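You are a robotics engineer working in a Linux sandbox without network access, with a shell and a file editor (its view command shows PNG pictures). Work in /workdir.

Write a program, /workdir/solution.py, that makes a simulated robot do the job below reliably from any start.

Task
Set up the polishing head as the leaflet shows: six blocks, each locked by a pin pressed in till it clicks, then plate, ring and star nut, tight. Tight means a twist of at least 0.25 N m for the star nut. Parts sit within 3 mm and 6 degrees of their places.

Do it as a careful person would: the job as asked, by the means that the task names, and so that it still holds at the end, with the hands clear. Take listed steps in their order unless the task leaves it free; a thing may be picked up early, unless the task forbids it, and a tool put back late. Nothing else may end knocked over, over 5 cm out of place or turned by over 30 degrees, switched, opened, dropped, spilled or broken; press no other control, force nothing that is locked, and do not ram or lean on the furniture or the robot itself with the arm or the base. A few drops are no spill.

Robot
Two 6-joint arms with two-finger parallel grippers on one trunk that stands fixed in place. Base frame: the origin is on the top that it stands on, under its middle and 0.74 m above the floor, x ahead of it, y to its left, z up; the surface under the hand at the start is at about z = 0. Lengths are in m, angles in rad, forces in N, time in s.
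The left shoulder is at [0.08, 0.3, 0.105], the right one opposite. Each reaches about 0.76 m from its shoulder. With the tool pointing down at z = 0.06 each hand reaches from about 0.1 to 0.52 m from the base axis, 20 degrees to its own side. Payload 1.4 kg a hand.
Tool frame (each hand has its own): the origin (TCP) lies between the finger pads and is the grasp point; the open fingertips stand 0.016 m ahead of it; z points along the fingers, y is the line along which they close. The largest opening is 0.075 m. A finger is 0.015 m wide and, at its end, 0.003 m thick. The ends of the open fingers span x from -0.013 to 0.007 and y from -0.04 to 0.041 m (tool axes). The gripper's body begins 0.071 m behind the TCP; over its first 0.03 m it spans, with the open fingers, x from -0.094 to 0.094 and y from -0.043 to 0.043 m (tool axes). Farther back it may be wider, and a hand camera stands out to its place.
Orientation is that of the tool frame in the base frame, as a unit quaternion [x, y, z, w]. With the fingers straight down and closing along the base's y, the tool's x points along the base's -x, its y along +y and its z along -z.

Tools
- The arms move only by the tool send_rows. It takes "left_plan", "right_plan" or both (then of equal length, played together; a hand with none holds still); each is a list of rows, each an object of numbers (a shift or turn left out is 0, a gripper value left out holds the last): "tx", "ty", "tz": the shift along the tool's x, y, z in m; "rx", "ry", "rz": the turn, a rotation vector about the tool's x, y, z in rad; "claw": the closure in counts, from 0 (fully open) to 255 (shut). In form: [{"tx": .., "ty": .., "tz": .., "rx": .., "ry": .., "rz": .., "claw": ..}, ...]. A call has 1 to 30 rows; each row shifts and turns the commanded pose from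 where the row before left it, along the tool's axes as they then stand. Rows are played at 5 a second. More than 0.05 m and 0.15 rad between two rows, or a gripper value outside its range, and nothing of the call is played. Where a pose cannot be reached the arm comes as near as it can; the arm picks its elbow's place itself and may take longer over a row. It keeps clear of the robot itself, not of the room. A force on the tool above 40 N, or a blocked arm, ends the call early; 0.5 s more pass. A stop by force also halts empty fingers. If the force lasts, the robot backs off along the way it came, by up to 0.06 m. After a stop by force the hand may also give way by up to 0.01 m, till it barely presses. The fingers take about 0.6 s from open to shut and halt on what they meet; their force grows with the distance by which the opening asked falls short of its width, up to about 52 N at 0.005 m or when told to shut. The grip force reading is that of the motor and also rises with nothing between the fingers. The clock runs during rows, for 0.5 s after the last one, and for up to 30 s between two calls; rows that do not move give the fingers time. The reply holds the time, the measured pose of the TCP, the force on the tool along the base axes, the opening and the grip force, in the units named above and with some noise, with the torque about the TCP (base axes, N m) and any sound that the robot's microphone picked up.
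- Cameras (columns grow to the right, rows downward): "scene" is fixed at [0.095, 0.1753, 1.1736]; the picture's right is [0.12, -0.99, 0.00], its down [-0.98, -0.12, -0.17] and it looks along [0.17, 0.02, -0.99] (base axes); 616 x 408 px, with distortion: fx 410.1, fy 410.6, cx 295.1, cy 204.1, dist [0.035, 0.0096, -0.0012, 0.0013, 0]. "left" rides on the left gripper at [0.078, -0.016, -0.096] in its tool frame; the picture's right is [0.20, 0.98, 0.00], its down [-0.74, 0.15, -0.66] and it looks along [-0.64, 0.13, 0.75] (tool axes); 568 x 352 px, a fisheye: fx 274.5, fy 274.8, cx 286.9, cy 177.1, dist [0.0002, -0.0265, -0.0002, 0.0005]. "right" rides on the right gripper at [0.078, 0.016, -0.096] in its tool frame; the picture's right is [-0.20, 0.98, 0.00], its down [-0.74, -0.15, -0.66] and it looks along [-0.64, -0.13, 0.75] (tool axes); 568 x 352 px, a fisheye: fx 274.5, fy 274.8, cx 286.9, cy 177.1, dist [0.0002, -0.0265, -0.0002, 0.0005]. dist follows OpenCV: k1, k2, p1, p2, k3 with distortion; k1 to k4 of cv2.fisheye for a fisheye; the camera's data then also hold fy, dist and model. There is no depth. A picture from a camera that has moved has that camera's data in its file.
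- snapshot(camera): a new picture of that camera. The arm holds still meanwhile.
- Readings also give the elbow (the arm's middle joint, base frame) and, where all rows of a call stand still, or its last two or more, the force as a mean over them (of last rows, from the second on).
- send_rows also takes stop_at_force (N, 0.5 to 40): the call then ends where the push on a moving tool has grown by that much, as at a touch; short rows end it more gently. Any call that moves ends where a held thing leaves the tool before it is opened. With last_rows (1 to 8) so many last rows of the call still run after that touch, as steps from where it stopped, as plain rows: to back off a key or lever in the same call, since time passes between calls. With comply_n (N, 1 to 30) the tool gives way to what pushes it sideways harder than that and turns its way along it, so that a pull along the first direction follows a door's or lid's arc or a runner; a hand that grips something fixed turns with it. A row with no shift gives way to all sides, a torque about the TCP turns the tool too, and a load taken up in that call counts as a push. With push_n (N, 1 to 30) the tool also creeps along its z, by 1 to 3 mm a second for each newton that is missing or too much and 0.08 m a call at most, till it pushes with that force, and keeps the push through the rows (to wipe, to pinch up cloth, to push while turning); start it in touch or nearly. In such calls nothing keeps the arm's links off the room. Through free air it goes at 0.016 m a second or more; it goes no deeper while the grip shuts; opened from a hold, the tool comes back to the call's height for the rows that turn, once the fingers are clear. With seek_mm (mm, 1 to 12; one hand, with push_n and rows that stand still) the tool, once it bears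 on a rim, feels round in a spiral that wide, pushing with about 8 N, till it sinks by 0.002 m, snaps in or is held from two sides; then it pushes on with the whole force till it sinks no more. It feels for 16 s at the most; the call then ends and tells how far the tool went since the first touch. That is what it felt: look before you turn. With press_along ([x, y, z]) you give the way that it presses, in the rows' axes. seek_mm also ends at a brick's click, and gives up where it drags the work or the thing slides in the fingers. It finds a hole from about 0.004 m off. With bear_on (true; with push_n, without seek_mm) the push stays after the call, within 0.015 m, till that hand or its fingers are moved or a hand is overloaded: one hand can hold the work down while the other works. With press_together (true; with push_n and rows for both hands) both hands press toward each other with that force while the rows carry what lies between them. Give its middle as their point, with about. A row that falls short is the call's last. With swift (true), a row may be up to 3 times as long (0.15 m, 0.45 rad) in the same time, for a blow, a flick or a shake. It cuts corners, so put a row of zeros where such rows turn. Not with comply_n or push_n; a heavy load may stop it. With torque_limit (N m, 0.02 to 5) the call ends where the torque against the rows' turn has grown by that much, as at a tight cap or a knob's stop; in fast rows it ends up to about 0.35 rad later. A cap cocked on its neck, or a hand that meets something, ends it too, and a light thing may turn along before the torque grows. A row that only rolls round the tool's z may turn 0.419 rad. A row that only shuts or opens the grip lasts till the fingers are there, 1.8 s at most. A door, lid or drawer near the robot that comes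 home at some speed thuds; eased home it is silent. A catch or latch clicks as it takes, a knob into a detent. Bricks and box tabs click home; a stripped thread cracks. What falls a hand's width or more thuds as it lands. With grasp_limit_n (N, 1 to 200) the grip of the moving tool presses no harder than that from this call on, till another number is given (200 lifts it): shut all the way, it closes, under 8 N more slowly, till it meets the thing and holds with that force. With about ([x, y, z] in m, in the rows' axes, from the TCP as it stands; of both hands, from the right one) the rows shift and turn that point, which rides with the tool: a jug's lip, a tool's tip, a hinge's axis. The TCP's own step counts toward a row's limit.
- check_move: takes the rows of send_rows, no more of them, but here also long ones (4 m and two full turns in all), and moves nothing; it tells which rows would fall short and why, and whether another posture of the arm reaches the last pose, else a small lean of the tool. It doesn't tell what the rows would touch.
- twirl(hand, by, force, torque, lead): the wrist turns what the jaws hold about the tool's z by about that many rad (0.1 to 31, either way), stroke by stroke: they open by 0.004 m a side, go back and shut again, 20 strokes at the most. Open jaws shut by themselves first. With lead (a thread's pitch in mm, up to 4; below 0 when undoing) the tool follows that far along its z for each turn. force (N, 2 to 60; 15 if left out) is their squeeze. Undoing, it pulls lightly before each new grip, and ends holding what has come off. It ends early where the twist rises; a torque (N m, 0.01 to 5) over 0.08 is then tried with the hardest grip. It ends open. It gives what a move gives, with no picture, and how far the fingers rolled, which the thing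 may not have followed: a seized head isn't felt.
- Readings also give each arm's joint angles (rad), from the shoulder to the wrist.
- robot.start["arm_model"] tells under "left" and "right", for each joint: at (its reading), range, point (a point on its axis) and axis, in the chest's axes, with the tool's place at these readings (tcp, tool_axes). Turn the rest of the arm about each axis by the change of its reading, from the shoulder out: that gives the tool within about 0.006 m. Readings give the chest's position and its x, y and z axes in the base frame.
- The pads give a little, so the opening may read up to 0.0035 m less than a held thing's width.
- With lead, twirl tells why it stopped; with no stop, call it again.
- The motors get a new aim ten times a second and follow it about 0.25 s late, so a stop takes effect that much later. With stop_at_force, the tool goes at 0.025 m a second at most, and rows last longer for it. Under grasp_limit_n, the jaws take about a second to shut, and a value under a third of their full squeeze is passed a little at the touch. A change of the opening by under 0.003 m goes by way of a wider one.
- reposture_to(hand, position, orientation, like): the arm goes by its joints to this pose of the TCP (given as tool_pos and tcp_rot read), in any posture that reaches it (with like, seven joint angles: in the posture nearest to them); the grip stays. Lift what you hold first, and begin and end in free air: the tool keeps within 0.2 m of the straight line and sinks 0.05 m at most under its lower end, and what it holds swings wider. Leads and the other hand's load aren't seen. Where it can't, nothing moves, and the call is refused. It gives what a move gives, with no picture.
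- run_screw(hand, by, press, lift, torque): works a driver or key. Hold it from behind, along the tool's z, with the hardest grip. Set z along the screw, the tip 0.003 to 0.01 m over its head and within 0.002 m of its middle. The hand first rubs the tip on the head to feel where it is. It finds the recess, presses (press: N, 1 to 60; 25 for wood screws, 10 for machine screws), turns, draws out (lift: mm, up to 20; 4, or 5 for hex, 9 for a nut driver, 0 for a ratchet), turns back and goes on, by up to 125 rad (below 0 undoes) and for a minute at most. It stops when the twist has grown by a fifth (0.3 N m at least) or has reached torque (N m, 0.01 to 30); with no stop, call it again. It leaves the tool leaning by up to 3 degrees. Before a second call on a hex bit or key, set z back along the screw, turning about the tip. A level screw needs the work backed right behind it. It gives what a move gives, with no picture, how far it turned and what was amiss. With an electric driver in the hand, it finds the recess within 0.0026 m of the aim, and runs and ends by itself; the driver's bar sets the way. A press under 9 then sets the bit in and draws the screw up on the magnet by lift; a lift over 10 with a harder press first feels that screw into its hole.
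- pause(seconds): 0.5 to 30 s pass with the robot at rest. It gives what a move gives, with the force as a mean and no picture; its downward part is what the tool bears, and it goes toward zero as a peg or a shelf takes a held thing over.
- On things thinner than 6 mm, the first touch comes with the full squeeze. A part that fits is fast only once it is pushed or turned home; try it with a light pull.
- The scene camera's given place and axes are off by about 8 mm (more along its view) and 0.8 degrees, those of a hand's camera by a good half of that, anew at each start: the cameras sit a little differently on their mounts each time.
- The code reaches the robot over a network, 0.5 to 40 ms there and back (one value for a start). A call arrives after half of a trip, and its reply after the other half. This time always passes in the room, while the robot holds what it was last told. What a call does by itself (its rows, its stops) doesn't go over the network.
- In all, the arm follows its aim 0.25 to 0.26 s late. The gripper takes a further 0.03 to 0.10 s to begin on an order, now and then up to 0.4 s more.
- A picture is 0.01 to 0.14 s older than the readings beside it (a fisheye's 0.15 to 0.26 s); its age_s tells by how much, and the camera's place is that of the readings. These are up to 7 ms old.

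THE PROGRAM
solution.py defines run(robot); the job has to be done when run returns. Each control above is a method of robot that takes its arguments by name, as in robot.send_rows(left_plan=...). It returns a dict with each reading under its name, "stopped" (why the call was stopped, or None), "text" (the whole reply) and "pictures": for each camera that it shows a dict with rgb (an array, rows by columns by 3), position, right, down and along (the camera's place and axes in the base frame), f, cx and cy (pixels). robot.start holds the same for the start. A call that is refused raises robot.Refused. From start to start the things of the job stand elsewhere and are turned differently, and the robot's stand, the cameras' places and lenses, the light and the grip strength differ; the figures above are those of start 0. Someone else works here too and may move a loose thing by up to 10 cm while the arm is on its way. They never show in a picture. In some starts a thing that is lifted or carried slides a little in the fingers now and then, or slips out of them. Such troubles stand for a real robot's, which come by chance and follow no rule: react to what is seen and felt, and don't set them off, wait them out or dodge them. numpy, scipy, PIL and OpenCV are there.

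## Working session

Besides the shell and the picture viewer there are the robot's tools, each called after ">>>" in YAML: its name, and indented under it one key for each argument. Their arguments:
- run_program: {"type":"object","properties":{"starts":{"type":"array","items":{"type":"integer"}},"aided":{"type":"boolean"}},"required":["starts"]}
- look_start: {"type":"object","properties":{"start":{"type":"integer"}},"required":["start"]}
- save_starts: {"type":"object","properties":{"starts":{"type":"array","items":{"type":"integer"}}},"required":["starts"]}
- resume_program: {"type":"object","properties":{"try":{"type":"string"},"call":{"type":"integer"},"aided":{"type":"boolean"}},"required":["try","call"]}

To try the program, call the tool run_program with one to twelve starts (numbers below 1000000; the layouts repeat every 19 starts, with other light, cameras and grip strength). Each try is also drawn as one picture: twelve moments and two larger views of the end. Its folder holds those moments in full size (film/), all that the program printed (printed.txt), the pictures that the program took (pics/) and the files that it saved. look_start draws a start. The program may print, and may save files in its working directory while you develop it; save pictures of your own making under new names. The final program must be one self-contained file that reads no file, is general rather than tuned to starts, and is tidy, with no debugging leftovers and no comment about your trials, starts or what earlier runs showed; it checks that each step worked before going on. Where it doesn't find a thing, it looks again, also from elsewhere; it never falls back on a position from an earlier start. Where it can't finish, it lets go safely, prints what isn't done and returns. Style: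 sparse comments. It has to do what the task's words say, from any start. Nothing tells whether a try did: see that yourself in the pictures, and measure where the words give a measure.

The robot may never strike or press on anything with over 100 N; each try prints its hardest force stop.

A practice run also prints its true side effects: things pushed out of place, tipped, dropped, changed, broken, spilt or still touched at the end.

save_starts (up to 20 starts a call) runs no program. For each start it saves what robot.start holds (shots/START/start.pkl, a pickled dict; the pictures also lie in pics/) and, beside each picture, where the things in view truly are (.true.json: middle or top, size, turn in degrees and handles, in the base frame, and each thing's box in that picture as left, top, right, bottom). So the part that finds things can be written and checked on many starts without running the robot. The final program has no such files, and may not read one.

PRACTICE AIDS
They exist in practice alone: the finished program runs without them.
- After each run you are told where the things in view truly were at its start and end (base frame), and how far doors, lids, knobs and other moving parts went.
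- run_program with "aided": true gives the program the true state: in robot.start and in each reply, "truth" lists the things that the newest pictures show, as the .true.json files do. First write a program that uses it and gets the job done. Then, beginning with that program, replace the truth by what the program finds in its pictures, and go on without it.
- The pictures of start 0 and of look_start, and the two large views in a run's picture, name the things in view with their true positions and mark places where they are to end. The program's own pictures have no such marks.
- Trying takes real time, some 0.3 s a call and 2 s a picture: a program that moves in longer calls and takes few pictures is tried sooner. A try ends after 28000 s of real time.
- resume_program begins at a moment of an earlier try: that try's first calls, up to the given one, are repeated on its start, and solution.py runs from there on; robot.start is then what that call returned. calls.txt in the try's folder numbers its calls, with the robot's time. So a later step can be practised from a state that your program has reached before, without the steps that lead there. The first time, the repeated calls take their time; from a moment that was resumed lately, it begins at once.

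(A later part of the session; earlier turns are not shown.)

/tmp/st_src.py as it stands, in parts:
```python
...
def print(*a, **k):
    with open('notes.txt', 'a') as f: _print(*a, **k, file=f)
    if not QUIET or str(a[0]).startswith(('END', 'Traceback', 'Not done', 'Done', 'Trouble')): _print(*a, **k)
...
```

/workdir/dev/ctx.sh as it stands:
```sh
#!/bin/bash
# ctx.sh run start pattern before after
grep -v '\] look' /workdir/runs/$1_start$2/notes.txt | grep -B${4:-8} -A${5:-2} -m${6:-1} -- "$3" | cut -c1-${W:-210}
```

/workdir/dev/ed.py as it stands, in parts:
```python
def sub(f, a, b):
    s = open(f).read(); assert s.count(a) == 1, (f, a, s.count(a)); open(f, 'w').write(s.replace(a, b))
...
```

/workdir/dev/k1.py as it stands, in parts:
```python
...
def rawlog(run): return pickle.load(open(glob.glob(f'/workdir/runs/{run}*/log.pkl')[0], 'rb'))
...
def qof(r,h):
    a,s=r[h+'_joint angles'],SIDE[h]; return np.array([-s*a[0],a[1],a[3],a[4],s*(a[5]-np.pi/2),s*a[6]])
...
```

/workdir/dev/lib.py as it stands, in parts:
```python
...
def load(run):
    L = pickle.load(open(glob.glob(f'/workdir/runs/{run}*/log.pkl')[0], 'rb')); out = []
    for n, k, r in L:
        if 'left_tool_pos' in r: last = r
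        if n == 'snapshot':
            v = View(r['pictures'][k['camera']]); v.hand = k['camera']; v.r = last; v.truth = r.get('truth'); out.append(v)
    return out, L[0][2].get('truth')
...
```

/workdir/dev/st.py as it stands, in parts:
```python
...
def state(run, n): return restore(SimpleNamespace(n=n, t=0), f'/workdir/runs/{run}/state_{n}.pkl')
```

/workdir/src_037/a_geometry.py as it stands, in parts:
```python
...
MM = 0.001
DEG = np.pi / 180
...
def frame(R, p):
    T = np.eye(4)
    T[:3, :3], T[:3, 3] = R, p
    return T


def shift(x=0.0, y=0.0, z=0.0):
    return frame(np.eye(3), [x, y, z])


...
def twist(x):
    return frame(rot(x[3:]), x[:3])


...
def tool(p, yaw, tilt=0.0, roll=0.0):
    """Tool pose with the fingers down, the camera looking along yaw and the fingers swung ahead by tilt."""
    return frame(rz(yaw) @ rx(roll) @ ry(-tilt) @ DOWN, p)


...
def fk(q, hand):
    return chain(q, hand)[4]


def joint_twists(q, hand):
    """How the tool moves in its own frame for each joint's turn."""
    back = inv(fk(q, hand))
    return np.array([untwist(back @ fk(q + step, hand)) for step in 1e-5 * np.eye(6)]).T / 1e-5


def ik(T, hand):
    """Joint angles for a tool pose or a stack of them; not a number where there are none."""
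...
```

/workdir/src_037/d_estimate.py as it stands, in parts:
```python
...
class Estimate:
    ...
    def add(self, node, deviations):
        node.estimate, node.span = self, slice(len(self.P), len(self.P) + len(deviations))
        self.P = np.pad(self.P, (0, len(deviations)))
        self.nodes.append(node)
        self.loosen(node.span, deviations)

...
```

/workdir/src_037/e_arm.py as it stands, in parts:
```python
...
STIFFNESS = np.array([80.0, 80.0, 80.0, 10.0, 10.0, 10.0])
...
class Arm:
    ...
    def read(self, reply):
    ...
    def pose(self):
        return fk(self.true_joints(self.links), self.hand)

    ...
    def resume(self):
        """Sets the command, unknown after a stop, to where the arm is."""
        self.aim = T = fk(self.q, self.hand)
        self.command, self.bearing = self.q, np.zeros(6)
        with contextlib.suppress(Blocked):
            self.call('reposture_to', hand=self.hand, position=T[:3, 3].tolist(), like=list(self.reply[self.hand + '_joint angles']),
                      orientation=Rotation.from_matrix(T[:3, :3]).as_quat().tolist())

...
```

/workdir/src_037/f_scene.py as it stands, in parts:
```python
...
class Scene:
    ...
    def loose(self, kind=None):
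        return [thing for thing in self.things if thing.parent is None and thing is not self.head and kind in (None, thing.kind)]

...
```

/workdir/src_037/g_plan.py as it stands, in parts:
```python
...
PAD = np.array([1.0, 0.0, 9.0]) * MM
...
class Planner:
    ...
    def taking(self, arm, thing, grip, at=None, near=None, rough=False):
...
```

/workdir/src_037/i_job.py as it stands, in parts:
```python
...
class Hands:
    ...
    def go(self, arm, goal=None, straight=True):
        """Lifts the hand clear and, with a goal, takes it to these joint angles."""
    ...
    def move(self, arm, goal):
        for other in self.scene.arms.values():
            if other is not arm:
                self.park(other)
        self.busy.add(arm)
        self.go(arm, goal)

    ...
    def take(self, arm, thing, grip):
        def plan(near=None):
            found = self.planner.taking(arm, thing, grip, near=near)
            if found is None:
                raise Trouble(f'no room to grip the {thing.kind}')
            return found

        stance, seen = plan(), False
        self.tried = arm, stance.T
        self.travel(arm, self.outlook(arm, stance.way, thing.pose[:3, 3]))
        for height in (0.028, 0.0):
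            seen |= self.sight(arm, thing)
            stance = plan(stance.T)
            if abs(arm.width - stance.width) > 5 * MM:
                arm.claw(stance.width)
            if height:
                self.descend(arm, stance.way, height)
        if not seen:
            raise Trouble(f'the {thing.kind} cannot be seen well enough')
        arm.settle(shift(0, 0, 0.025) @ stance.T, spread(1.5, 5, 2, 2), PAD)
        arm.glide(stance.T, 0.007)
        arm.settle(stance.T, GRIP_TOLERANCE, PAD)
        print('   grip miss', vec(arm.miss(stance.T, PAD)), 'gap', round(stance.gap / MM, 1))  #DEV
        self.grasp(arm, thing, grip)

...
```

```bash
cd /workdir && cat dev/n2.py; cd dev && python3 n2.py 037_start27 right 345 385 2>&1 | cut -c1-220
```

```text
from k1 import *
def trace(run,hand,a,b):
    log=rawlog(run); cmd=None; q0=None
    for n,(name,kw,r) in enumerate(log):
        if 'left_tool_pos' not in r: continue
        q=qof(r,hand)
        if name=='reposture_to' and kw['hand']==hand: cmd=frame(Rotation.from_quat(kw['orientation']).as_matrix(),kw['position'])
        if name=='send_rows' and hand+'_plan' in kw:
            c0=ik(cmd,hand)
            for row in kw[hand+'_plan']: cmd=cmd@twist(np.array([row.get(k,0) for k in ('tx','ty','tz','rx','ry','rz')]))
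            if a<=n<=b:
                c=ik(cmd,hand); print(n,len(kw[hand+'_plan']),'dcmd',(c-c0)/DEG,'dq',(q-q0)/DEG,'lag',(c-q)/DEG,'dtip',((fk(q,hand)-fk(q0,hand))[:3,3]/MM).round(1))
        q0=q
        if n==b: print('q',q/DEG,fk(q,hand)[:3,3],'yaw',yaw_of(fk(q,hand)@frame(DOWN,[0,0,0]))/DEG)
if __name__=='__main__':
    np.set_printoptions(precision=2,suppress=True,linewidth=220,formatter={'float':lambda x:'%5.2f'%x})
    trace(sys.argv[1],sys.argv[2],int(sys.argv[3]),int(sys.argv[4]))
345 24 dcmd [49.74 28.12 -34.83 -1.73 -7.40 61.99] dq [49.27 29.39 -38.16 -0.80 -7.79 63.71] lag [ 0.22 -0.57  3.58 -2.05 -0.92  0.64] dtip [-128.60 350.90 -9.30]
348 8 dcmd [-1.24  1.90  0.09  0.66  3.33 -0.04] dq [-0.40  3.90 -1.83  1.72  1.78  0.00] lag [-0.61 -2.56  5.50 -3.12  0.63  0.60] dtip [-1.30  0.70 -26.80]
350 7 dcmd [-0.16 -1.23  7.45 -6.14  0.06  0.02] dq [-0.29 -0.52  7.91 -6.13  0.11  0.06] lag [-0.49 -3.27  5.04 -3.13  0.58  0.56] dtip [ 2.20  0.10 -31.00]
352 10 dcmd [ 4.55 -5.87 16.41 -13.58 -14.31 -3.86] dq [ 3.78 -6.70 18.22 -14.61 -12.72 -2.86] lag [ 0.27 -2.45  3.23 -2.10 -1.01 -0.44] dtip [ 0.60 -7.10 -10.30]
354 4 dcmd [ 0.04  4.00 -1.35  4.17  0.01 -0.40] dq [ 0.23  1.20  0.06  2.92  0.00 -0.52] lag [ 0.08  0.35  1.83 -0.85 -1.00 -0.33] dtip [-3.30 -11.30 -12.20]
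355 4 dcmd [-0.81 -3.08 -0.02 -2.79 -0.35  1.19] dq [-0.40 -0.29 -0.06 -1.49 -0.57  0.17] lag [-0.33 -2.44  1.86 -2.15 -0.77  0.69] dtip [ 5.40  4.60  4.50]
356 4 dcmd [ 1.11  0.12  0.04 -0.21 -0.42 -1.47] dq [ 0.57  0.00 -0.11  0.00 -0.34 -0.29] lag [ 0.20 -2.32  2.02 -2.37 -0.85 -0.49] dtip [-3.80  1.60  1.10]
357 4 dcmd [-0.94 -0.01  0.00  0.12  0.02 -0.07] dq [-0.40 -0.11  0.11 -0.11  0.00 -0.29] lag [-0.34 -2.21  1.91 -2.13 -0.83 -0.28] dtip [ 3.30 -1.30  0.40]
358 5 dcmd [ 0.01  4.47 -0.04  0.12 -0.01 -0.01] dq [ 0.11  1.20 -0.23 -0.11 -0.17 -0.23] lag [-0.44  1.06  2.10 -1.89 -0.66 -0.06] dtip [-0.40  0.80 -8.20]
359 4 dcmd [ 2.01 -4.77  4.36 -1.90  5.11  1.30] dq [ 0.69 -1.60  2.52 -1.89  0.92  0.52] lag [ 0.88 -2.11  3.94 -1.90  3.53  0.73] dtip [-8.20  0.50 -0.00]
360 11 dcmd [-6.37  6.37 -13.29 10.80 12.06  4.16] dq [-4.70  3.90 -11.29  9.68 14.95  4.41] lag [-0.79  0.36  1.94 -0.78  0.64  0.48] dtip [-0.30  4.70 -0.10]
363 13 dcmd [ 1.75  0.01 -18.05 13.10 -4.43 -2.31] dq [ 0.74  1.89 -21.20 14.04 -2.75 -1.32] lag [ 0.21 -1.52  5.09 -1.71 -1.04 -0.52] dtip [ 3.20  8.10 83.60]
366 8 dcmd [-1.04 -1.78  7.95 -5.83  2.30  0.81] dq [-0.34  0.00  8.37 -5.04  0.57 -0.17] lag [-0.49 -3.30  4.68 -2.50  0.69  0.46] dtip [ 1.00 -2.60 -38.60]
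368 6 dcmd [-0.03 -0.91  6.90 -5.75  0.06 -0.68] dq [ 0.00 -1.38  7.79 -5.90  0.11 -0.11] lag [-0.52 -2.84  3.79 -2.35  0.63 -0.11] dtip [-0.60 -1.40 -23.80]
370 10 dcmd [ 4.33 -4.35 13.81 -12.14 -14.46 -3.09] dq [ 3.61 -4.53 13.64 -11.86 -12.83 -2.92] lag [ 0.20 -2.66  3.96 -2.63 -0.99 -0.28] dtip [ 3.10 -3.40 -6.90]
372 4 dcmd [ 0.29  3.92 -1.24  3.22 -1.06 -0.16] dq [ 0.40  1.03  0.06  1.78 -1.09 -0.17] lag [ 0.09  0.24  2.67 -1.19 -0.97 -0.27] dtip [-1.50 -6.80 -8.20]
373 4 dcmd [ 0.17  0.46 -0.85 -1.53 -0.80 -0.25] dq [ 0.23  0.80 -0.97  0.00 -0.80 -0.29] lag [ 0.03 -0.10  2.79 -2.72 -0.96 -0.23] dtip [ 0.50  3.40 -0.20]
374 4 dcmd [-0.39  0.30 -0.44  0.58 -0.54 -0.45] dq [-0.23  0.00  0.00 -0.11 -0.29 -0.23] lag [-0.14  0.20  2.35 -2.02 -1.22 -0.45] dtip [ 2.60 -0.50  0.60]
375 4 dcmd [ 0.61  0.14 -0.19  1.75 -0.25 -0.27] dq [ 0.29  0.11  0.00  0.74 -0.52 -0.40] lag [ 0.19  0.22  2.16 -1.02 -0.95 -0.32] dtip [-1.40 -2.60 -0.50]
376 5 dcmd [-0.05  1.59 -0.01  0.01  0.00  0.00] dq [ 0.11  0.86  0.00  0.00 -0.40  0.00] lag [ 0.02  0.96  2.15 -1.01 -0.55 -0.32] dtip [-0.00 -0.30 -6.20]
377 5 dcmd [ 1.63 -3.92  3.69 -3.27  2.37 -1.30] dq [ 1.03 -0.86  1.78 -1.83 -0.29 -1.20] lag [ 0.62 -2.11  4.06 -2.44  2.11 -0.42] dtip [-7.70  1.80 -0.40]
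378 11 dcmd [-5.96  5.42 -12.34  9.53 13.88  5.45] dq [-4.70  2.98 -10.49  8.02 15.13  4.41] lag [-0.64  0.33  2.20 -0.94  0.86  0.62] dtip [ 0.90  7.50  1.60]
381 12 dcmd [ 1.83 -5.31 -10.34  8.71 -5.36 -1.91] dq [ 1.09 -1.89 -12.49  9.80 -3.61 -0.80] lag [ 0.10 -3.08  4.35 -2.02 -0.88 -0.49] dtip [ 0.80  0.80 76.10]
384 8 dcmd [-0.98  5.02  0.60 -0.55  2.53  1.17] dq [-0.34  4.30  0.11  0.11  0.86 -0.11] lag [-0.54 -2.36  4.84 -2.68  0.78  0.79] dtip [ 0.80  0.70 -37.50]
```

```bash
cd /workdir/dev && cat > n3.py <<'EOF'
from k1 import *
run,hand=sys.argv[1:3]; a,b=int(sys.argv[3]),int(sys.argv[4])
np.set_printoptions(precision=2,suppress=True,linewidth=220,formatter={'float':lambda x:'%6.1f'%x})
log=rawlog(run); cmd=None
for n,(name,kw,r) in enumerate(log):
    if 'left_tool_pos' not in r: continue
    q=qof(r,hand)
    if name=='reposture_to' and kw['hand']==hand:
        cmd=frame(Rotation.from_quat(kw['orientation']).as_matrix(),kw['position'])
    if name=='send_rows' and hand+'_plan' in kw:
        for row in kw[hand+'_plan']: cmd=cmd@twist(np.array([row.get(k,0) for k in ('tx','ty','tz','rx','ry','rz')]))
    if a<=n<=b and (name=='reposture_to' and kw['hand']==hand or name=='send_rows' and hand+'_plan' in kw and (len(kw[hand+'_plan'])>5 or len(sys.argv)>5)):
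        c=ik(cmd,hand); T=fk(q,hand)
        print(n,name[:4],len(kw.get(hand+'_plan',[])),'q',q/DEG,'lag',(c-q)/DEG,'d',(cmd-T)[:3,3]/MM,'F',np.array(r[hand+'_ft_force']), 'rd',(np.array(r[hand+'_tool_pos'])-T[:3,3])/MM)
EOF
python3 n3.py 037_start27 right 0 352 | cut -c1-220
```

```text
2 repo 0 q [   0.6   25.2   73.8   81.6    0.8   -0.8] lag [   0.0   -0.0   -0.0    0.0    0.0   -0.0] d [   0.0    0.0    0.0] F [   0.3    0.8    0.5] rd [  -0.1    0.2   -0.4]
4 send 12 q [ -30.1    8.1   59.8   80.0   -0.3    0.1] lag [  -0.3   -1.1   -0.9   -0.9   -0.5    0.6] d [  -1.1   -3.7   12.3] F [  -0.2   -0.1   -1.8] rd [   0.3   -0.1   -0.2]
31 send 26 q [  55.5   22.4   58.2   86.9    0.3   -1.0] lag [   0.2    1.3   -0.5    0.7    0.4    0.3] d [  -1.6    1.7   -5.8] F [  -0.5   -2.8   -0.9] rd [   0.2    0.3   -0.0]
34 send 11 q [  55.1   19.3   72.3   76.9   11.5   39.4] lag [  -0.5   -1.3    0.8   -0.6    0.9    0.6] d [  -0.2   -1.6    4.4] F [   2.7    5.4    3.5] rd [   0.0    0.2   -0.4]
37 send 21 q [  51.4   24.1   65.5   83.4    1.0  -36.5] lag [  -0.4    1.1   -0.9    0.4   -0.9   -0.6] d [   5.2   -0.7   -2.9] F [  -4.4   -5.3   -3.5] rd [  -0.1   -0.3   -0.2]
40 send 29 q [  45.0   -1.7   92.2   79.7  -24.9   89.8] lag [  -0.4   -1.1    0.6   -0.6   -0.9    0.9] d [   1.2   -4.4    4.7] F [   1.9    3.4    2.4] rd [  -0.1    0.4    0.1]
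43 send 16 q [   0.2   -2.1   92.2   79.9  -25.3   90.9] lag [  -0.6   -0.8   -1.2    0.6   -0.5   -0.2] d [  -2.5   -4.2   10.3] F [   0.1    0.7   -3.2] rd [   0.2   -0.2    0.0]
46 send 30 q [   0.1   -1.9   91.6   80.5   11.9  -43.7] lag [  -0.5   -0.0   -0.6    0.1    1.2   -1.7] d [   2.7    2.1    4.7] F [  -1.1    0.7   -2.2] rd [   0.1   -0.3    0.1]
48 send 13 q [  -0.1   -1.9   91.5   80.6   24.6  -89.9] lag [  -0.3    0.3   -0.5   -0.0    1.1   -0.8] d [   2.9    1.0    3.4] F [  -2.3    1.1   -2.8] rd [  -0.2   -0.1   -0.5]
51 send 19 q [ -29.9    8.2   59.6   79.7   -0.3    0.1] lag [  -0.5    0.6   -0.6   -0.6   -0.5    0.6] d [   1.9   -6.8    0.6] F [  -2.8    3.4   -5.5] rd [   0.1    0.3   -0.3]
324 send 16 q [ -14.1  -11.8  111.7   85.5    7.1   -9.9] lag [  -0.9   -0.5    1.2    0.1    0.3    0.5] d [  -5.2   -0.8   -2.5] F [   2.9   -2.9    2.0] rd [  -0.3   -0.3   -0.2]
328 send 10 q [ -14.4   -6.2  123.4   73.0    6.6   -9.9] lag [  -0.7    1.2    0.9   -1.2   -1.4    0.6] d [  -1.8   -6.0   -7.5] F [   0.6    0.2    2.5] rd [  -0.1    0.4    0.0]
330 send 6 q [ -14.4   -4.7  127.1   67.8    6.2   -9.8] lag [  -1.0    1.3    0.7   -1.0   -1.3    1.3] d [  -2.7   -6.8   -7.0] F [  -0.1    0.4    2.5] rd [  -0.4    0.4   -0.1]
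336 send 7 q [ -14.2   -1.6  131.4   60.6    5.6   -9.8] lag [  -1.1    1.5    0.5   -0.9   -0.5    1.3] d [  -2.5   -5.0   -6.2] F [   0.2   -0.8    1.2] rd [  -0.4   -0.1   -0.2]
343 send 30 q [  30.3   13.5   80.0   83.7   -0.2   43.3] lag [  -0.2    0.7    0.3   -1.1   -1.3    2.4] d [   8.1   -2.7   -4.1] F [  -4.7   -2.7   -3.8] rd [   0.1   -0.2    0.2]
345 send 24 q [  79.6   42.9   41.8   82.9   -8.0  107.0] lag [   0.2   -0.6    3.6   -2.1   -0.9    0.6] d [   0.2   -1.3  -10.8] F [  -1.5   -9.6   -4.7] rd [  -0.3   -0.1    0.3]
348 send 8 q [  79.2   46.8   40.0   84.6   -6.2  107.0] lag [  -0.6   -2.6    5.5   -3.1    0.6    0.6] d [   2.6   -4.8   -4.5] F [   0.4    6.7    1.6] rd [   0.2    0.1    0.2]
350 send 7 q [  78.9   46.3   47.9   78.5   -6.1  107.1] lag [  -0.5   -3.3    5.0   -3.1    0.6    0.6] d [   1.7   -4.5    3.5] F [   1.1    9.6    2.4] rd [   0.5   -0.3   -0.8]
352 send 10 q [  82.7   39.6   66.1   63.9  -18.8  104.2] lag [   0.3   -2.4    3.2   -2.1   -1.0   -0.4] d [  -0.3   -4.3    6.3] F [   0.7    7.9    1.4] rd [  -0.5    0.4    0.3]
```

```bash
cd /workdir/dev && cat k1.py | head -30; cat > n4.py <<'EOF'
from k1 import *
np.set_printoptions(precision=2,suppress=True,linewidth=220,formatter={'float':lambda x:'%5.1f'%x})
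def series(run,hand):
    log=rawlog(run); cmd=None; out=[]
    for n,(name,kw,r) in enumerate(log):
        if 'left_tool_pos' not in r: continue
        q=qof(r,hand)
        if name=='reposture_to' and kw['hand']==hand:
            cmd=frame(Rotation.from_quat(kw['orientation']).as_matrix(),kw['position']); out.append((n,None,None,None))
        if name=='send_rows' and hand+'_plan' in kw:
            for row in kw[hand+'_plan']: cmd=cmd@twist(np.array([row.get(k,0) for k in ('tx','ty','tz','rx','ry','rz')]))
            if r['stopped']: continue
            T=fk(q,hand); J=np.kron(np.eye(2),T[:3,:3])@joint_twists(q,hand)
            w=np.r_[r.get(hand+'_mean force',r[hand+'_ft_force']),r[hand+'_torque']]
            out.append((n,q,ik(cmd,hand)-q,-J.T@w))
    return out
if __name__=='__main__':
    run,hand=sys.argv[1:3]
    for n,q,lag,tau in series(run,hand):
        if int(sys.argv[3])<=n<=int(sys.argv[4]):
            print(n,'repo') if q is None else print(n,'q',q/DEG,'lag',lag/DEG,'tau/K',tau/STIFFNESS/DEG)
EOF
python3 n4.py 037_start27 right 0 360 | cut -c1-200
```

```text
from lib import *
import copy
class Rb: pass
RESUME=None; exec(open('harness.py').read()); print=_print
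def rawlog(run): return pickle.load(open(glob.glob(f'/workdir/runs/{run}*/log.pkl')[0], 'rb'))
def pic(r,c): p=dict(r['pictures'][c]); p['rgb']=cv2.imdecode(p['rgb'],1); return p
def qof(r,h):
    a,s=r[h+'_joint angles'],SIDE[h]; return np.array([-s*a[0],a[1],a[3],a[4],s*(a[5]-np.pi/2),s*a[6]])
if __name__=='__main__':
    hs=restore(None,'/workdir/runs/013_start0/state_24.pkl'); hs2=restore(None,'/workdir/runs/014_start0/state_274.pkl'); sc=hs.scene; L=sc.arms['left']
    log=rawlog('014'); cmd=fk(L.command,'left'); out=[]; n=24; held=False; moves=[]
    for name,kw,r in log[1:]:
        n+=1
        if name=='send_rows' and 'left_plan' in kw:
            path=[]
            for row in kw['left_plan']: cmd=cmd@twist(np.array([row.get(k,0) for k in ('tx','ty','tz','rx','ry','rz')])); path.append(ik(cmd,'left'))
            q0=L.q; L.read(r); L.command=ik(cmd,'left'); moves.append(dict(q0=q0,q=L.q,path=np.array(path),held=held,F=L.force))
        if n==274: held=True
        if name=='snapshot':
            p=pic(r,'left'); v=View(p); cam=L.camera.pose; Z=inv(cam)@sc.head.pose
            others=[(pc,inv(cam)@t.pose) for t in sc.things if t.kind=='block' for pc in t.pieces]+placed(L.fingers.pieces,inv(L.camera.T))
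            if held: others+=placed(SHAPES['block'],inv(L.camera.T)@hs2.scene.arms['left'].held.T)
            f=fit_pose(v,SHAPES['head'],Z,spread(8,8,2,2),others,(16,10,6,3,2,2))
            out.append(dict(n=n,q=L.q,cmd=L.command,Z=f.T,info=f.info,share=f.share,count=f.count,held=held,given=v.given,read=reading(L.reply,'left'),age=p.get('age_s'),mv=len(moves)-1))
    pickle.dump((out,moves,L.camera.T,sc.head.pose),open('k1.pkl','wb'))
    print(np.array([o['share'] for o in out]), [o['count'] for o in out])
    M=[inv(o['read'])@o['given'] for o in out]; D=np.array([vec(untwist(inv(M[0])@m)) for m in M]); print(D.std(0),abs(D).max(0)); print([o['age'] for o in out][:10])
2 repo
4 q [-30.1   8.1  59.8  80.0  -0.3   0.1] lag [ -0.3  -1.1  -0.9  -0.9  -0.5   0.6] tau/K [ -0.2  -0.6  -0.5  -1.0  -0.9   0.4]
31 q [ 55.5  22.4  58.2  86.9   0.3  -1.0] lag [  0.2   1.3  -0.5   0.7   0.4   0.3] tau/K [  0.1  -0.0  -0.4  -3.2   0.8  -0.2]
34 q [ 55.1  19.3  72.3  76.9  11.5  39.4] lag [ -0.5  -1.3   0.8  -0.6   0.9   0.6] tau/K [ -0.2   0.5   1.4   8.4  -0.7  -0.5]
37 q [ 51.4  24.1  65.5  83.4   1.0 -36.5] lag [ -0.4   1.1  -0.9   0.4  -0.9  -0.6] tau/K [ -0.3  -0.6  -1.5  -8.8  -0.1  -1.1]
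40 q [ 45.0  -1.7  92.2  79.7 -24.9  89.8] lag [ -0.4  -1.1   0.6  -0.6  -0.9   0.9] tau/K [ -0.6   0.2   0.9   4.5  -0.1  -0.8]
43 q [  0.2  -2.1  92.2  79.9 -25.3  90.9] lag [ -0.6  -0.8  -1.2   0.6  -0.5  -0.2] tau/K [ -0.3  -0.5  -0.5  -0.3  -2.9  -0.1]
46 q [  0.1  -1.9  91.6  80.5  11.9 -43.7] lag [ -0.5  -0.0  -0.6   0.1   1.2  -1.7] tau/K [ -0.2  -0.3  -0.5  -1.4   0.5  -0.4]
48 q [ -0.1  -1.9  91.5  80.6  24.6 -89.9] lag [ -0.3   0.3  -0.5  -0.0   1.1  -0.8] tau/K [ -0.3  -0.2  -0.6  -2.3   0.9  -0.9]
51 q [-29.9   8.2  59.6  79.7  -0.3   0.1] lag [ -0.5   0.6  -0.6  -0.6  -0.5   0.6] tau/K [ -0.1  -0.8  -1.5  -8.9  -1.1   0.3]
324 q [-14.1 -11.8 111.7  85.5   7.1  -9.9] lag [ -0.9  -0.5   1.2   0.1   0.3   0.5] tau/K [  0.2   0.2   0.8   3.3   1.3  -0.3]
326 q [-14.2 -11.8 111.8  85.5   7.2  -9.9] lag [ -0.8  -0.5   1.1   0.1   0.2   0.5] tau/K [  0.1   0.1   0.8   3.8   0.6  -0.2]
328 q [-14.4  -6.2 123.4  73.0   6.6  -9.9] lag [ -0.7   1.2   0.9  -1.2  -1.4   0.6] tau/K [ -0.0   0.2   0.2  -1.1  -1.0   0.2]
330 q [-14.4  -4.7 127.1  67.8   6.2  -9.8] lag [ -1.0   1.3   0.7  -1.0  -1.3   1.3] tau/K [ -0.0   0.2   0.2  -1.4  -0.9   0.3]
332 q [-14.3  -4.6 127.1  67.6   5.9  -9.9] lag [ -0.9   1.0   0.7  -1.2  -1.4   1.0] tau/K [ -0.0   0.1   0.1  -1.4  -0.8   0.2]
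333 q [-14.3  -4.6 127.2  67.6   5.6  -9.9] lag [ -0.8   1.0   0.6  -1.3  -1.5   0.9] tau/K [  0.0   0.1   0.1  -1.5  -0.5   0.4]
334 q [-14.2  -4.6 127.2  67.3   5.5  -9.9] lag [ -0.9   1.0   0.6  -1.2  -1.6   0.8] tau/K [  0.0   0.1   0.1  -0.8  -0.4   0.1]
335 q [-14.2  -4.6 127.2  67.3   5.5  -9.9] lag [ -0.8   1.0   0.6  -1.2  -1.6   0.8] tau/K [  0.1   0.1   0.2  -0.6  -0.5   0.1]
336 q [-14.2  -1.6 131.4  60.6   5.6  -9.8] lag [ -1.1   1.5   0.5  -0.9  -0.5   1.3] tau/K [  0.1   0.2   0.2  -0.9   0.0   0.4]
337 q [-14.2  -1.6 131.5  60.4   5.3  -9.9] lag [ -0.8   1.3   0.4  -0.9  -1.3   0.9] tau/K [  0.1   0.2   0.1  -1.4   0.2  -0.1]
338 q [-14.2  -2.5 131.4  60.5   5.4  -9.9] lag [ -0.7  -0.3   0.5  -0.3  -1.5   0.8] tau/K [  0.2   0.1   0.7   4.2   0.8  -0.1]
339 q [-14.0  -1.9 131.5  61.3   5.3  -9.9] lag [ -0.9   1.3   0.4  -0.2  -1.4   0.8] tau/K [  0.1   0.1  -0.1  -1.1   0.8  -0.5]
340 q [-14.1  -1.6 131.5  60.8   5.3  -9.9] lag [ -1.0   1.0   0.4  -1.3  -1.4   0.7] tau/K [  0.0   0.1  -0.1  -2.2  -0.3  -0.3]
341 q [-14.1  -1.7 131.5  60.7   5.3  -9.9] lag [ -1.0   1.1   0.4  -1.2  -1.4   0.7] tau/K [  0.0   0.1   0.0  -1.3  -0.0  -0.2]
343 q [ 30.3  13.5  80.0  83.7  -0.2  43.3] lag [ -0.2   0.7   0.3  -1.1  -1.3   2.4] tau/K [  0.1  -0.6  -1.4  -7.5  -1.1   1.1]
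345 q [ 79.6  42.9  41.8  82.9  -8.0 107.0] lag [  0.2  -0.6   3.6  -2.1  -0.9   0.6] tau/K [  0.7  -1.0  -1.7 -12.2  -0.5   2.5]
348 q [ 79.2  46.8  40.0  84.6  -6.2 107.0] lag [ -0.6  -2.6   5.5  -3.1   0.6   0.6] tau/K [ -0.4   0.5   0.7   4.9   0.0  -0.9]
350 q [ 78.9  46.3  47.9  78.5  -6.1 107.1] lag [ -0.5  -3.3   5.0  -3.1   0.6   0.6] tau/K [ -0.6   0.8   1.7  12.5   0.1  -2.2]
352 q [ 82.7  39.6  66.1  63.9 -18.8 104.2] lag [  0.3  -2.4   3.2  -2.1  -1.0  -0.4] tau/K [ -0.4   0.4   1.5   9.9  -0.3  -2.2]
354 q [ 82.9  40.8  66.2  66.8 -18.8 103.7] lag [  0.1   0.3   1.8  -0.8  -1.0  -0.3] tau/K [  0.5  -0.5  -1.1  -7.0  -0.3   1.0]
355 q [ 82.5  40.5  66.1  65.3 -19.4 103.9] lag [ -0.3  -2.4   1.9  -2.2  -0.8   0.7] tau/K [ -0.1  -0.4   0.1   2.0  -1.2  -0.4]
356 q [ 83.1  40.5  66.0  65.3 -19.7 103.6] lag [  0.2  -2.3   2.0  -2.4  -0.9  -0.5] tau/K [  0.1  -0.7  -0.4  -0.4  -1.3  -0.3]
357 q [ 82.7  40.4  66.1  65.2 -19.7 103.3] lag [ -0.3  -2.2   1.9  -2.1  -0.8  -0.3] tau/K [  0.0  -0.6  -0.3  -0.1  -1.3  -0.4]
358 q [ 82.8  41.6  65.9  65.1 -19.9 103.1] lag [ -0.4   1.1   2.1  -1.9  -0.7  -0.1] tau/K [  0.4   0.0  -1.2  -9.6   0.2   1.9]
359 q [ 83.5  40.0  68.4  63.2 -19.0 103.6] lag [  0.9  -2.1   3.9  -1.9   3.5   0.7] tau/K [  0.4   0.7   1.5   9.1   2.7  -1.6]
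360 q [ 78.8  43.9  57.1  72.9  -4.0 108.0] lag [ -0.8   0.4   1.9  -0.8   0.6   0.5] tau/K [  0.1  -1.0  -1.9 -12.2  -1.2   2.5]
```

```bash
cd /workdir/dev && for s in 31 24; do echo == $s; python3 n3.py 037_start$s right 45 520 | cut -c1-150 | awk 'NR<=9'; done; echo == 29 no stop; python3 n3.py 037_start29 right 45 520 | cut -c1-150 | awk 'NR<=9'
cat > n5.py <<'EOF'
from k1 import *
np.set_printoptions(precision=3,suppress=True,linewidth=220)
for f in sorted(glob.glob('/workdir/runs/03[157]_*/notes.txt')):
    if 'left the tool' not in open(f).read(): continue
    run=f.split('/')[-2]; log=pickle.load(open(f.replace('notes.txt','log.pkl'),'rb'))
    for n,(name,kw,r) in enumerate(log):
        if 'left the tool' in r.get('text',''):
            h='left' if 'left_plan' in kw else 'right'
            k=max(k for k in range(n) if log[k][0]=='send_rows' and 'claw' in log[k][1].get(h+'_plan',[{}])[0])
            print(run,n,'grip call',k,'t',log[k][2]['t'],r['t'],'pos',np.array(log[k][2][h+'_tool_pos']),'->',np.array(r[h+'_tool_pos']),[l for l in r['text'].split('\n') if 'heard' in l])
EOF
python3 n5.py; cd ..; dev/ctx.sh 037 26 "cannot be seen" 3 3; grep -B6 -A3 "cannot be seen" runs/037_start2[68]/notes.txt | cut -c1-250
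```

```text
== 31
46 send 30 q [   0.2   -1.9   91.9   79.7   12.1  -43.9] lag [   0.2    0.5   -0.7   -0.4    1.1   -1.8] d [   5.2    4.9    3.0] F [  -2.1    0.0   -
48 send 13 q [   0.2   -1.8   91.6   79.6   24.8  -90.0] lag [   0.2    0.5   -0.7   -0.5    0.9   -0.7] d [   3.9    3.4    3.2] F [  -2.3   -1.0   -
51 send 13 q [ -35.2   -2.2   92.5   80.3   25.0  -89.9] lag [  -0.2   -0.7    0.3    0.3    0.8   -0.7] d [  -1.8    1.9    3.1] F [   3.2   -0.8    
54 send 25 q [ -30.0    8.0   59.8   78.7   -0.2   -0.1] lag [   0.4    0.8   -0.9    0.4   -0.6    0.8] d [   2.1   -0.7   -0.8] F [  -3.7    0.7   -
327 send 17 q [  18.8   24.0   72.3   84.2   10.8  -36.5] lag [   0.4    0.8    1.0    0.3    0.6   -0.4] d [  -5.6    2.9   -6.9] F [  -0.3   -0.4   
331 send 9 q [  19.5   29.5   78.6   77.9   10.0  -37.0] lag [   0.3    0.9    1.3   -0.9   -0.7   -0.4] d [  -3.0   -0.5  -11.0] F [  -0.3   -0.9    
333 send 6 q [  19.4   30.1   82.6   73.2   10.0  -36.9] lag [   0.0    0.9    1.2   -0.5   -0.7    0.6] d [  -3.9   -3.6  -10.3] F [   0.0   -0.7    
338 send 7 q [  19.3   31.7   86.6   68.1   10.2  -36.8] lag [  -0.3    0.8    1.6   -0.9    0.5    0.6] d [  -5.1   -2.3  -10.3] F [   0.5    0.5    
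341 send 24 q [  33.2   39.8   48.3   82.3   14.7  -94.7] lag [   0.5    0.2    1.2   -0.5    1.0   -0.6] d [  -4.7    4.4   -5.5] F [  -6.9   -5.0   
== 24
46 send 30 q [   0.0   -2.1   92.3   79.8   11.8  -44.3] lag [  -0.3   -0.7    0.4   -0.5    1.2   -1.8] d [   1.0    2.5    3.0] F [   3.2   -0.4    
48 send 13 q [  -0.2   -2.3   92.4   79.8   24.9  -89.8] lag [  -0.2   -0.5    0.4   -0.7    0.8   -0.9] d [   1.3    0.6    2.8] F [   3.4    1.0    
51 send 19 q [ -29.8    7.8   60.1   80.2   -0.2   -0.3] lag [  -0.6    1.0   -1.2    0.4   -0.6    1.0] d [  -0.1   -7.1   -0.5] F [  -3.1    2.7   -
410 send 28 q [  36.5   15.5   83.7   85.5   -8.3   45.3] lag [  -0.1    0.4    2.6    0.2   -0.7    1.1] d [  -6.2   -8.3   -9.9] F [   0.4   -0.5   
414 send 9 q [  36.3   21.2   90.6   78.8   -7.5   46.5] lag [  -0.9    0.5    2.8   -1.3    0.8    0.8] d [  -5.5   -7.1  -13.2] F [   0.6    0.0    
416 send 6 q [  35.8   22.0   94.8   74.1   -7.2   46.4] lag [  -0.7    0.4    2.8   -1.2    0.6    0.6] d [  -6.8   -7.7  -12.0] F [   0.1    1.3    
421 send 7 q [  35.8   23.8   98.9   68.2   -7.2   46.0] lag [  -0.6    0.3    2.9   -1.2   -0.8    1.0] d [  -5.8  -11.1  -10.3] F [  -0.2    0.9    
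425 send 30 q [  33.9   25.9   69.1   84.4    5.8  -41.9] lag [  -0.9    0.2    1.4   -1.2    1.1   -1.4] d [   2.4   -0.0   -5.9] F [  -6.6   -2.8   
427 send 15 q [  32.1   32.4   60.0   84.5   14.4  -95.2] lag [  -0.8    0.1    1.9   -1.6    1.1    0.2] d [   2.6   -2.1   -7.4] F [  -5.3   -2.9   
== 29 no stop
47 send 25 q [ -29.9    8.1   59.9   80.2   -0.2   -0.0] lag [   0.3    0.8   -0.9    0.4   -0.6    0.7] d [   1.8   -1.3   -0.1] F [  -5.0    1.3   -
72 send 27 q [  60.1  -10.0   99.9   82.1    1.0    1.1] lag [   0.3   -0.7    0.8    0.5   -0.3   -0.4] d [  -3.3   -4.6   -1.1] F [   1.5    1.7    
75 send 14 q [  19.7   -9.8  100.2   81.7   -0.2   -0.0] lag [  -0.1   -0.7    0.6   -0.6   -0.6   -0.7] d [   0.3   -1.6   -0.3] F [   1.8    0.6    
78 send 14 q [ -19.9   -9.9  100.0   82.1    0.3   -0.8] lag [  -0.5   -0.8   -1.0    0.5    0.4    0.1] d [   0.0   -0.6    7.1] F [   0.0    0.2   -
81 send 15 q [ -50.2  -13.9  104.9   81.7   -0.4  -30.0] lag [  -0.3   -0.7    0.8   -0.6   -0.4   -0.7] d [  -1.7   -0.3   -1.4] F [   2.9   -1.7    
84 send 14 q [ -29.9    7.7   60.5   79.6    0.3    0.3] lag [   0.3    1.1   -1.5   -0.5    0.4    0.4] d [   8.0   -1.2    2.1] F [  -5.3    1.7   -
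334 send 16 q [  17.9  -12.6  109.9   67.5    1.8    2.8] lag [   0.4   -0.8    0.9   -0.7    0.3    0.4] d [  -1.4    1.6   -0.8] F [   4.3    0.1   
338 send 11 q [  18.6   -4.1  115.6   53.1    1.1    1.8] lag [   0.2    0.9    0.9   -0.9   -0.5   -0.6] d [  -0.7   -0.2   -7.7] F [   0.2   -0.1   
340 send 6 q [  18.3   -3.0  119.4   48.4    1.4    1.6] lag [  -0.2    0.7    1.1   -0.9    0.5   -0.4] d [  -2.2   -0.1   -7.4] F [  -0.3    1.0    
037_start24 95 grip call 93 t 167.0 171.0 pos [0.499 0.603 0.045] -> [0.514 0.514 0.174] []
037_start27 93 grip call 91 t 161.2 163.5 pos [0.401 0.339 0.048] -> [0.404 0.34  0.124] []
037_start30 550 grip call 548 t 834.0 836.6 pos [ 0.473 -0.349  0.022] -> [ 0.475 -0.349  0.12 ] []
037_start31 245 grip call 243 t 370.1 373.0 pos [0.338 0.508 0.045] -> [0.341 0.511 0.154] []
     pulled 945.2 [  -1.4   -1.2   -0.9    0.4    0.3 -120.9]
   seated nut [  1.2  -0.9   7.9  -0.5   0.2 -38.2] (True, 75)
CHECKPOINT 629  t=949.3
Trouble: the nut cannot be seen well enough.
CHECKPOINT 640  t=966.7
   two orders [634, 643]
   two orders [np.int64(575), np.int64(584)]
runs/037_start26/notes.txt-     pulled 945.2 [  -1.4   -1.2   -0.9    0.4    0.3 -120.9]
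runs/037_start26/notes.txt-  [629] look right 1.0s he0:0.91/1 bl1:1.00/1 nu15:0.79/1 ri14:0.89/1 bl2:1.00/1 pl13:0.94/1 bl3:0.97/0 pi7:1.00/0 bl6:0.92/1 bl4:0.98/0 bl5:0.98/1 ho8:1.00/1
runs/037_start26/notes.txt-   seated nut [  1.2  -0.9   7.9  -0.5   0.2 -38.2] (True, 75)
runs/037_start26/notes.txt-CHECKPOINT 629  t=949.3
runs/037_start26/notes.txt-  [634] look left 0.9s he0:0.98/1 nu15:0.54/1! ri14:0.61/0 bl6:0.95/1 bl2:0.94/1 pl13:1.00/1 bl5:0.91/1 bl1:0.69/1 pi9:0.95/0 pi11:0.93/0 bl4:0.90/1 bl3:0.90/0
runs/037_start26/notes.txt-  [640] look left 0.8s he0:0.98/1 nu15:0.58/1! ri14:0.70/0 bl6:0.94/1 bl2:0.91/1 pl13:0.94/1 bl5:0.93/1 bl1:0.70/1 pi9:0.95/0 pi11:1.00/0! bl4:0.88/1 bl3:0.93/0
runs/037_start26/notes.txt:Trouble: the nut cannot be seen well enough.
runs/037_start26/notes.txt-CHECKPOINT 640  t=966.7
runs/037_start26/notes.txt-   two orders [634, 643]
runs/037_start26/notes.txt-  [643] look left 1.6s nu15:0.62/1 ri14:0.25/1! bl6:0.96/2 pl13:1.00/2 bl2:0.97/1 bl5:0.91/1 bl1:0.73/1 pi9:1.00/0 bl4:0.94/1 bl3:0.86/1 pi11:1.00/0 he0:0.94/1
--
runs/037_start28/notes.txt-     pulled 904.5 [   0.4    1.2   -2.2    1.     1.2 -121.3]
runs/037_start28/notes.txt-  [593] look right 1.0s he0:0.97/1 nu11:0.69/1 bl4:1.00/0 ri16:0.84/1 bl2:1.00/1 pl3:0.98/1 bl7:0.85/0 pi10:1.00/1! bl6:0.93/1 bl1:1.00/1 bl5:0.98/1 ho12:1.00/1
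runs/037_start28/notes.txt-   seated nut [ 0.6 -0.5  8.1  0.2  0.2 22.3] (True, 72)
runs/037_start28/notes.txt-CHECKPOINT 593  t=908.2
runs/037_start28/notes.txt-  [598] look left 0.8s he0:0.99/0 nu11:0.58/1! ri16:0.72/0 bl2:1.00/2 bl4:0.98/1 pl3:0.97/1 bl6:0.96/1 bl7:0.79/2 pi9:1.00/0 pi10:1.00/0 bl5:1.00/0 bl1:0.98/0 ho12:1.00/1
runs/037_start28/notes.txt-  [604] look left 0.7s he0:0.95/1 nu11:0.50/1! ri16:0.79/0 bl2:1.00/1 bl4:0.99/1 pl3:0.91/1 bl6:0.94/1 bl7:0.78/1 pi9:0.95/0 pi10:1.00/0! bl5:0.98/1 bl1:0.97/0 ho12:1.00/0
runs/037_start28/notes.txt:Trouble: the nut cannot be seen well enough.
runs/037_start28/notes.txt-CHECKPOINT 604  t=925.4
runs/037_start28/notes.txt-  [607] look left 0.7s he0:0.93/1 nu11:0.70/1 ri16:0.72/0 bl2:0.98/1 bl4:0.97/1 pl3:0.95/1 bl6:0.94/1 bl7:0.81/1 pi9:1.00/0 pi10:1.00/0 bl5:0.98/0 bl1:0.93/0 ho12:1.00/0
runs/037_start28/notes.txt-  [612] look left 0.9s he0:0.92/1 nu11:0.62/0 ri16:0.68/0 bl2:0.98/1 bl4:0.99/1 pl3:0.92/1 bl6:0.94/1 bl7:0.76/1 pi9:1.00/0 bl5:1.00/0 pi10:1.00/0! bl1:0.93/0 ho12:1.00/0
```

```bash
cd /workdir && cat dev/crop.py | head -20; cat dev/st.py; cat dev/ed.py; python3 - <<'EOF'
import cv2, numpy as np
ims=[cv2.imread(f'runs/037_start{s}/fit_{n:04d}.jpg') for s,n in ((26,634),(26,640),(28,598),(28,604))]
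cv2.imwrite('v/a.png', np.vstack([np.hstack([i[50:650,250:950] for i in ims[:2]]),np.hstack([i[50:650,250:950] for i in ims[2:]])]))
EOF
```

```text
"""crop.py run size cols n:x,y ...  (x, y in the doubled picture; raw picture with r prefix)"""
import sys,cv2,numpy as np,glob,pickle
d=glob.glob(f'/workdir/runs/{sys.argv[1]}')[0]; S=int(sys.argv[2]); C=int(sys.argv[3]); ims=[]
for a in sys.argv[4:]:
    n,_,xy=a.partition(':'); im=cv2.imread(f'{d}/fit_{int(n):04d}.jpg')
    if xy:
        x,y=map(int,xy.split(',')); im=cv2.copyMakeBorder(im,S,S,S,S,0)[y+S//2:y+S//2+S,x+S//2:x+S//2+S]; im=cv2.resize(im,(1200//C,1200//C),interpolation=cv2.INTER_CUBIC)
    else: im=cv2.resize(im,(1200//C,1200//C*352//568),interpolation=cv2.INTER_AREA)
    cv2.putText(im,n,(5,18),0,.6,(255,255,255),2); ims.append(im)
while len(ims)%C: ims.append(ims[0]*0)
cv2.imwrite('/workdir/v/a.png',np.vstack([np.hstack(ims[i:i+C]) for i in range(0,len(ims),C)]))
import sys, os, glob, pickle, time
import numpy as np, cv2
src = ''.join(open(f).read() + '\n\n' for f in sorted(glob.glob('/workdir/src/[a-z]_*.py')))
src = ''.join(l for l in src.splitlines(True) if 'self.last' not in l) + 'RESUME=None\n' + open('/workdir/dev/harness.py').read() + open('/workdir/dev/common.py').read()
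open('/tmp/st_src.py','w').write(src); exec(compile(src, '/tmp/st_src.py', 'exec')); print = _print
def state(run, n): return restore(SimpleNamespace(n=n, t=0), f'/workdir/runs/{run}/state_{n}.pkl')
def sub(f, a, b):
    s = open(f).read(); assert s.count(a) == 1, (f, a, s.count(a)); open(f, 'w').write(s.replace(a, b))
def cut(f, a, b, new):
    s = open(f).read(); i = s.index(a); j = s.index(b, i) if b else len(s); open(f, 'w').write(s[:i] + new + s[j:])
```

View /workdir/v/a.png

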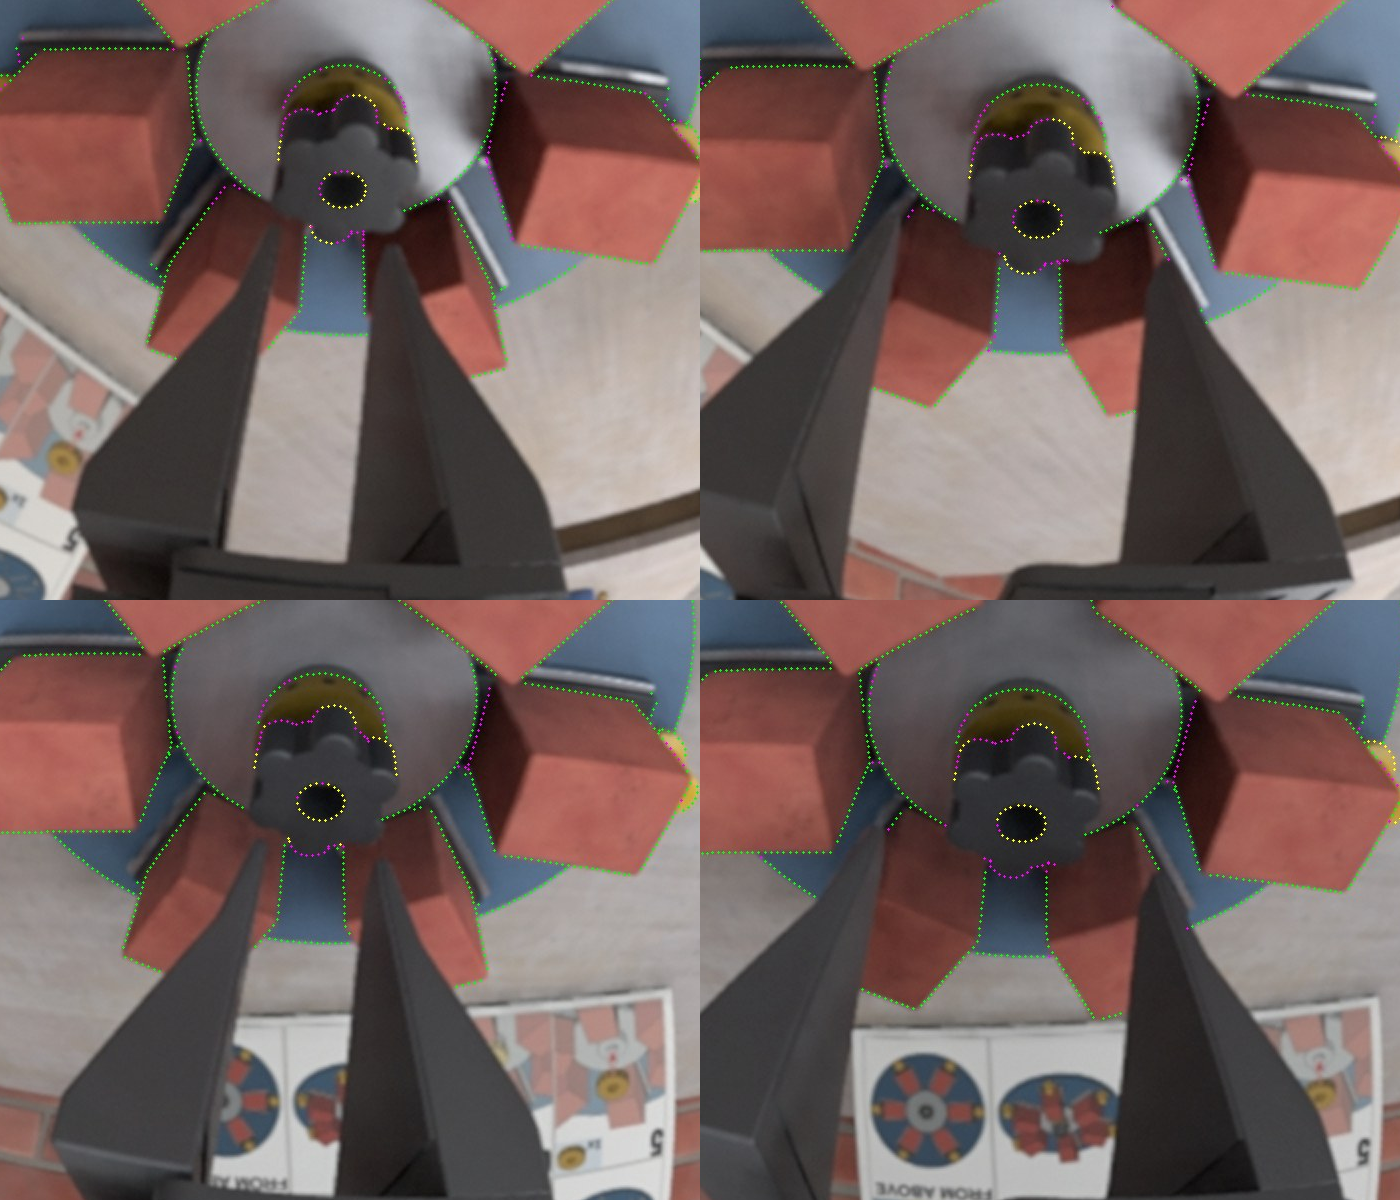

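```bash
cd /workdir && python3 - <<'EOF'
exec(open('dev/ed.py').read())
sub('src/i_job.py', """        self.busy.add(arm)
        self.go(arm, goal)""", """        if arm not in self.busy:
            arm.resume()
            self.busy.add(arm)
        self.go(arm, goal)""")
sub('src/i_job.py', "stance, seen = plan(), False", "stance, seen = plan(), thing.place is not None")
sub('src/e_arm.py', '"""Sets the command, unknown after a stop, to where the arm is."""', '"""Sets the command, unknown after a stop of either arm, to where the arm is."""')
EOF
cd dev && cat > n6.py <<'EOF'
exec(open('st.py').read())
job=state('037_start22',462); sc=job.scene; pl=job.planner; pl.barred.clear()
pin=min(sc.loose('pin'),key=lambda p:np.hypot(*p.pose[:2,3])); print(pin.pose[:3,3]/MM,[ (t.kind,(t.pose[:2,3]/MM).round()) for t in sc.loose()])
def G(h,t): return SimpleNamespace(T=tool([0,0,h*MM],0,t*DEG)@shift(*-PAD),width=0.0178)
for p in ([0.089,-0.007],[0.083,-0.007],[0.078,-0.007],[0.07,-0.05],[0.06,-0.073],[0.05,-0.09],[0.03,-0.1]):
    pin.T[:2,3]=p; out=[]
    for arm in job.arms:
        for h in (24,29):
            for t in (-55,-45,-35,-25,-12,0,8,15,22,30,40,48):
                f=pl.taking(arm,pin,G(h,t))
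                if f: out.append(f'{arm.hand[0]}{h}/{t}:{f.cost:.1f}')
    print(p,' '.join(out))
EOF
time python3 n6.py
```

```text
Traceback (most recent call last):
  File "/workdir/dev/n6.py", line 3, in <module>
    pin=min(sc.loose('pin'),key=lambda p:np.hypot(*p.pose[:2,3])); print(pin.pose[:3,3]/MM,[ (t.kind,(t.pose[:2,3]/MM).round()) for t in sc.loose()])
ValueError: min() iterable argument is empty

real	0m0.660s
user	0m0.786s
sys	0m0.081s
```

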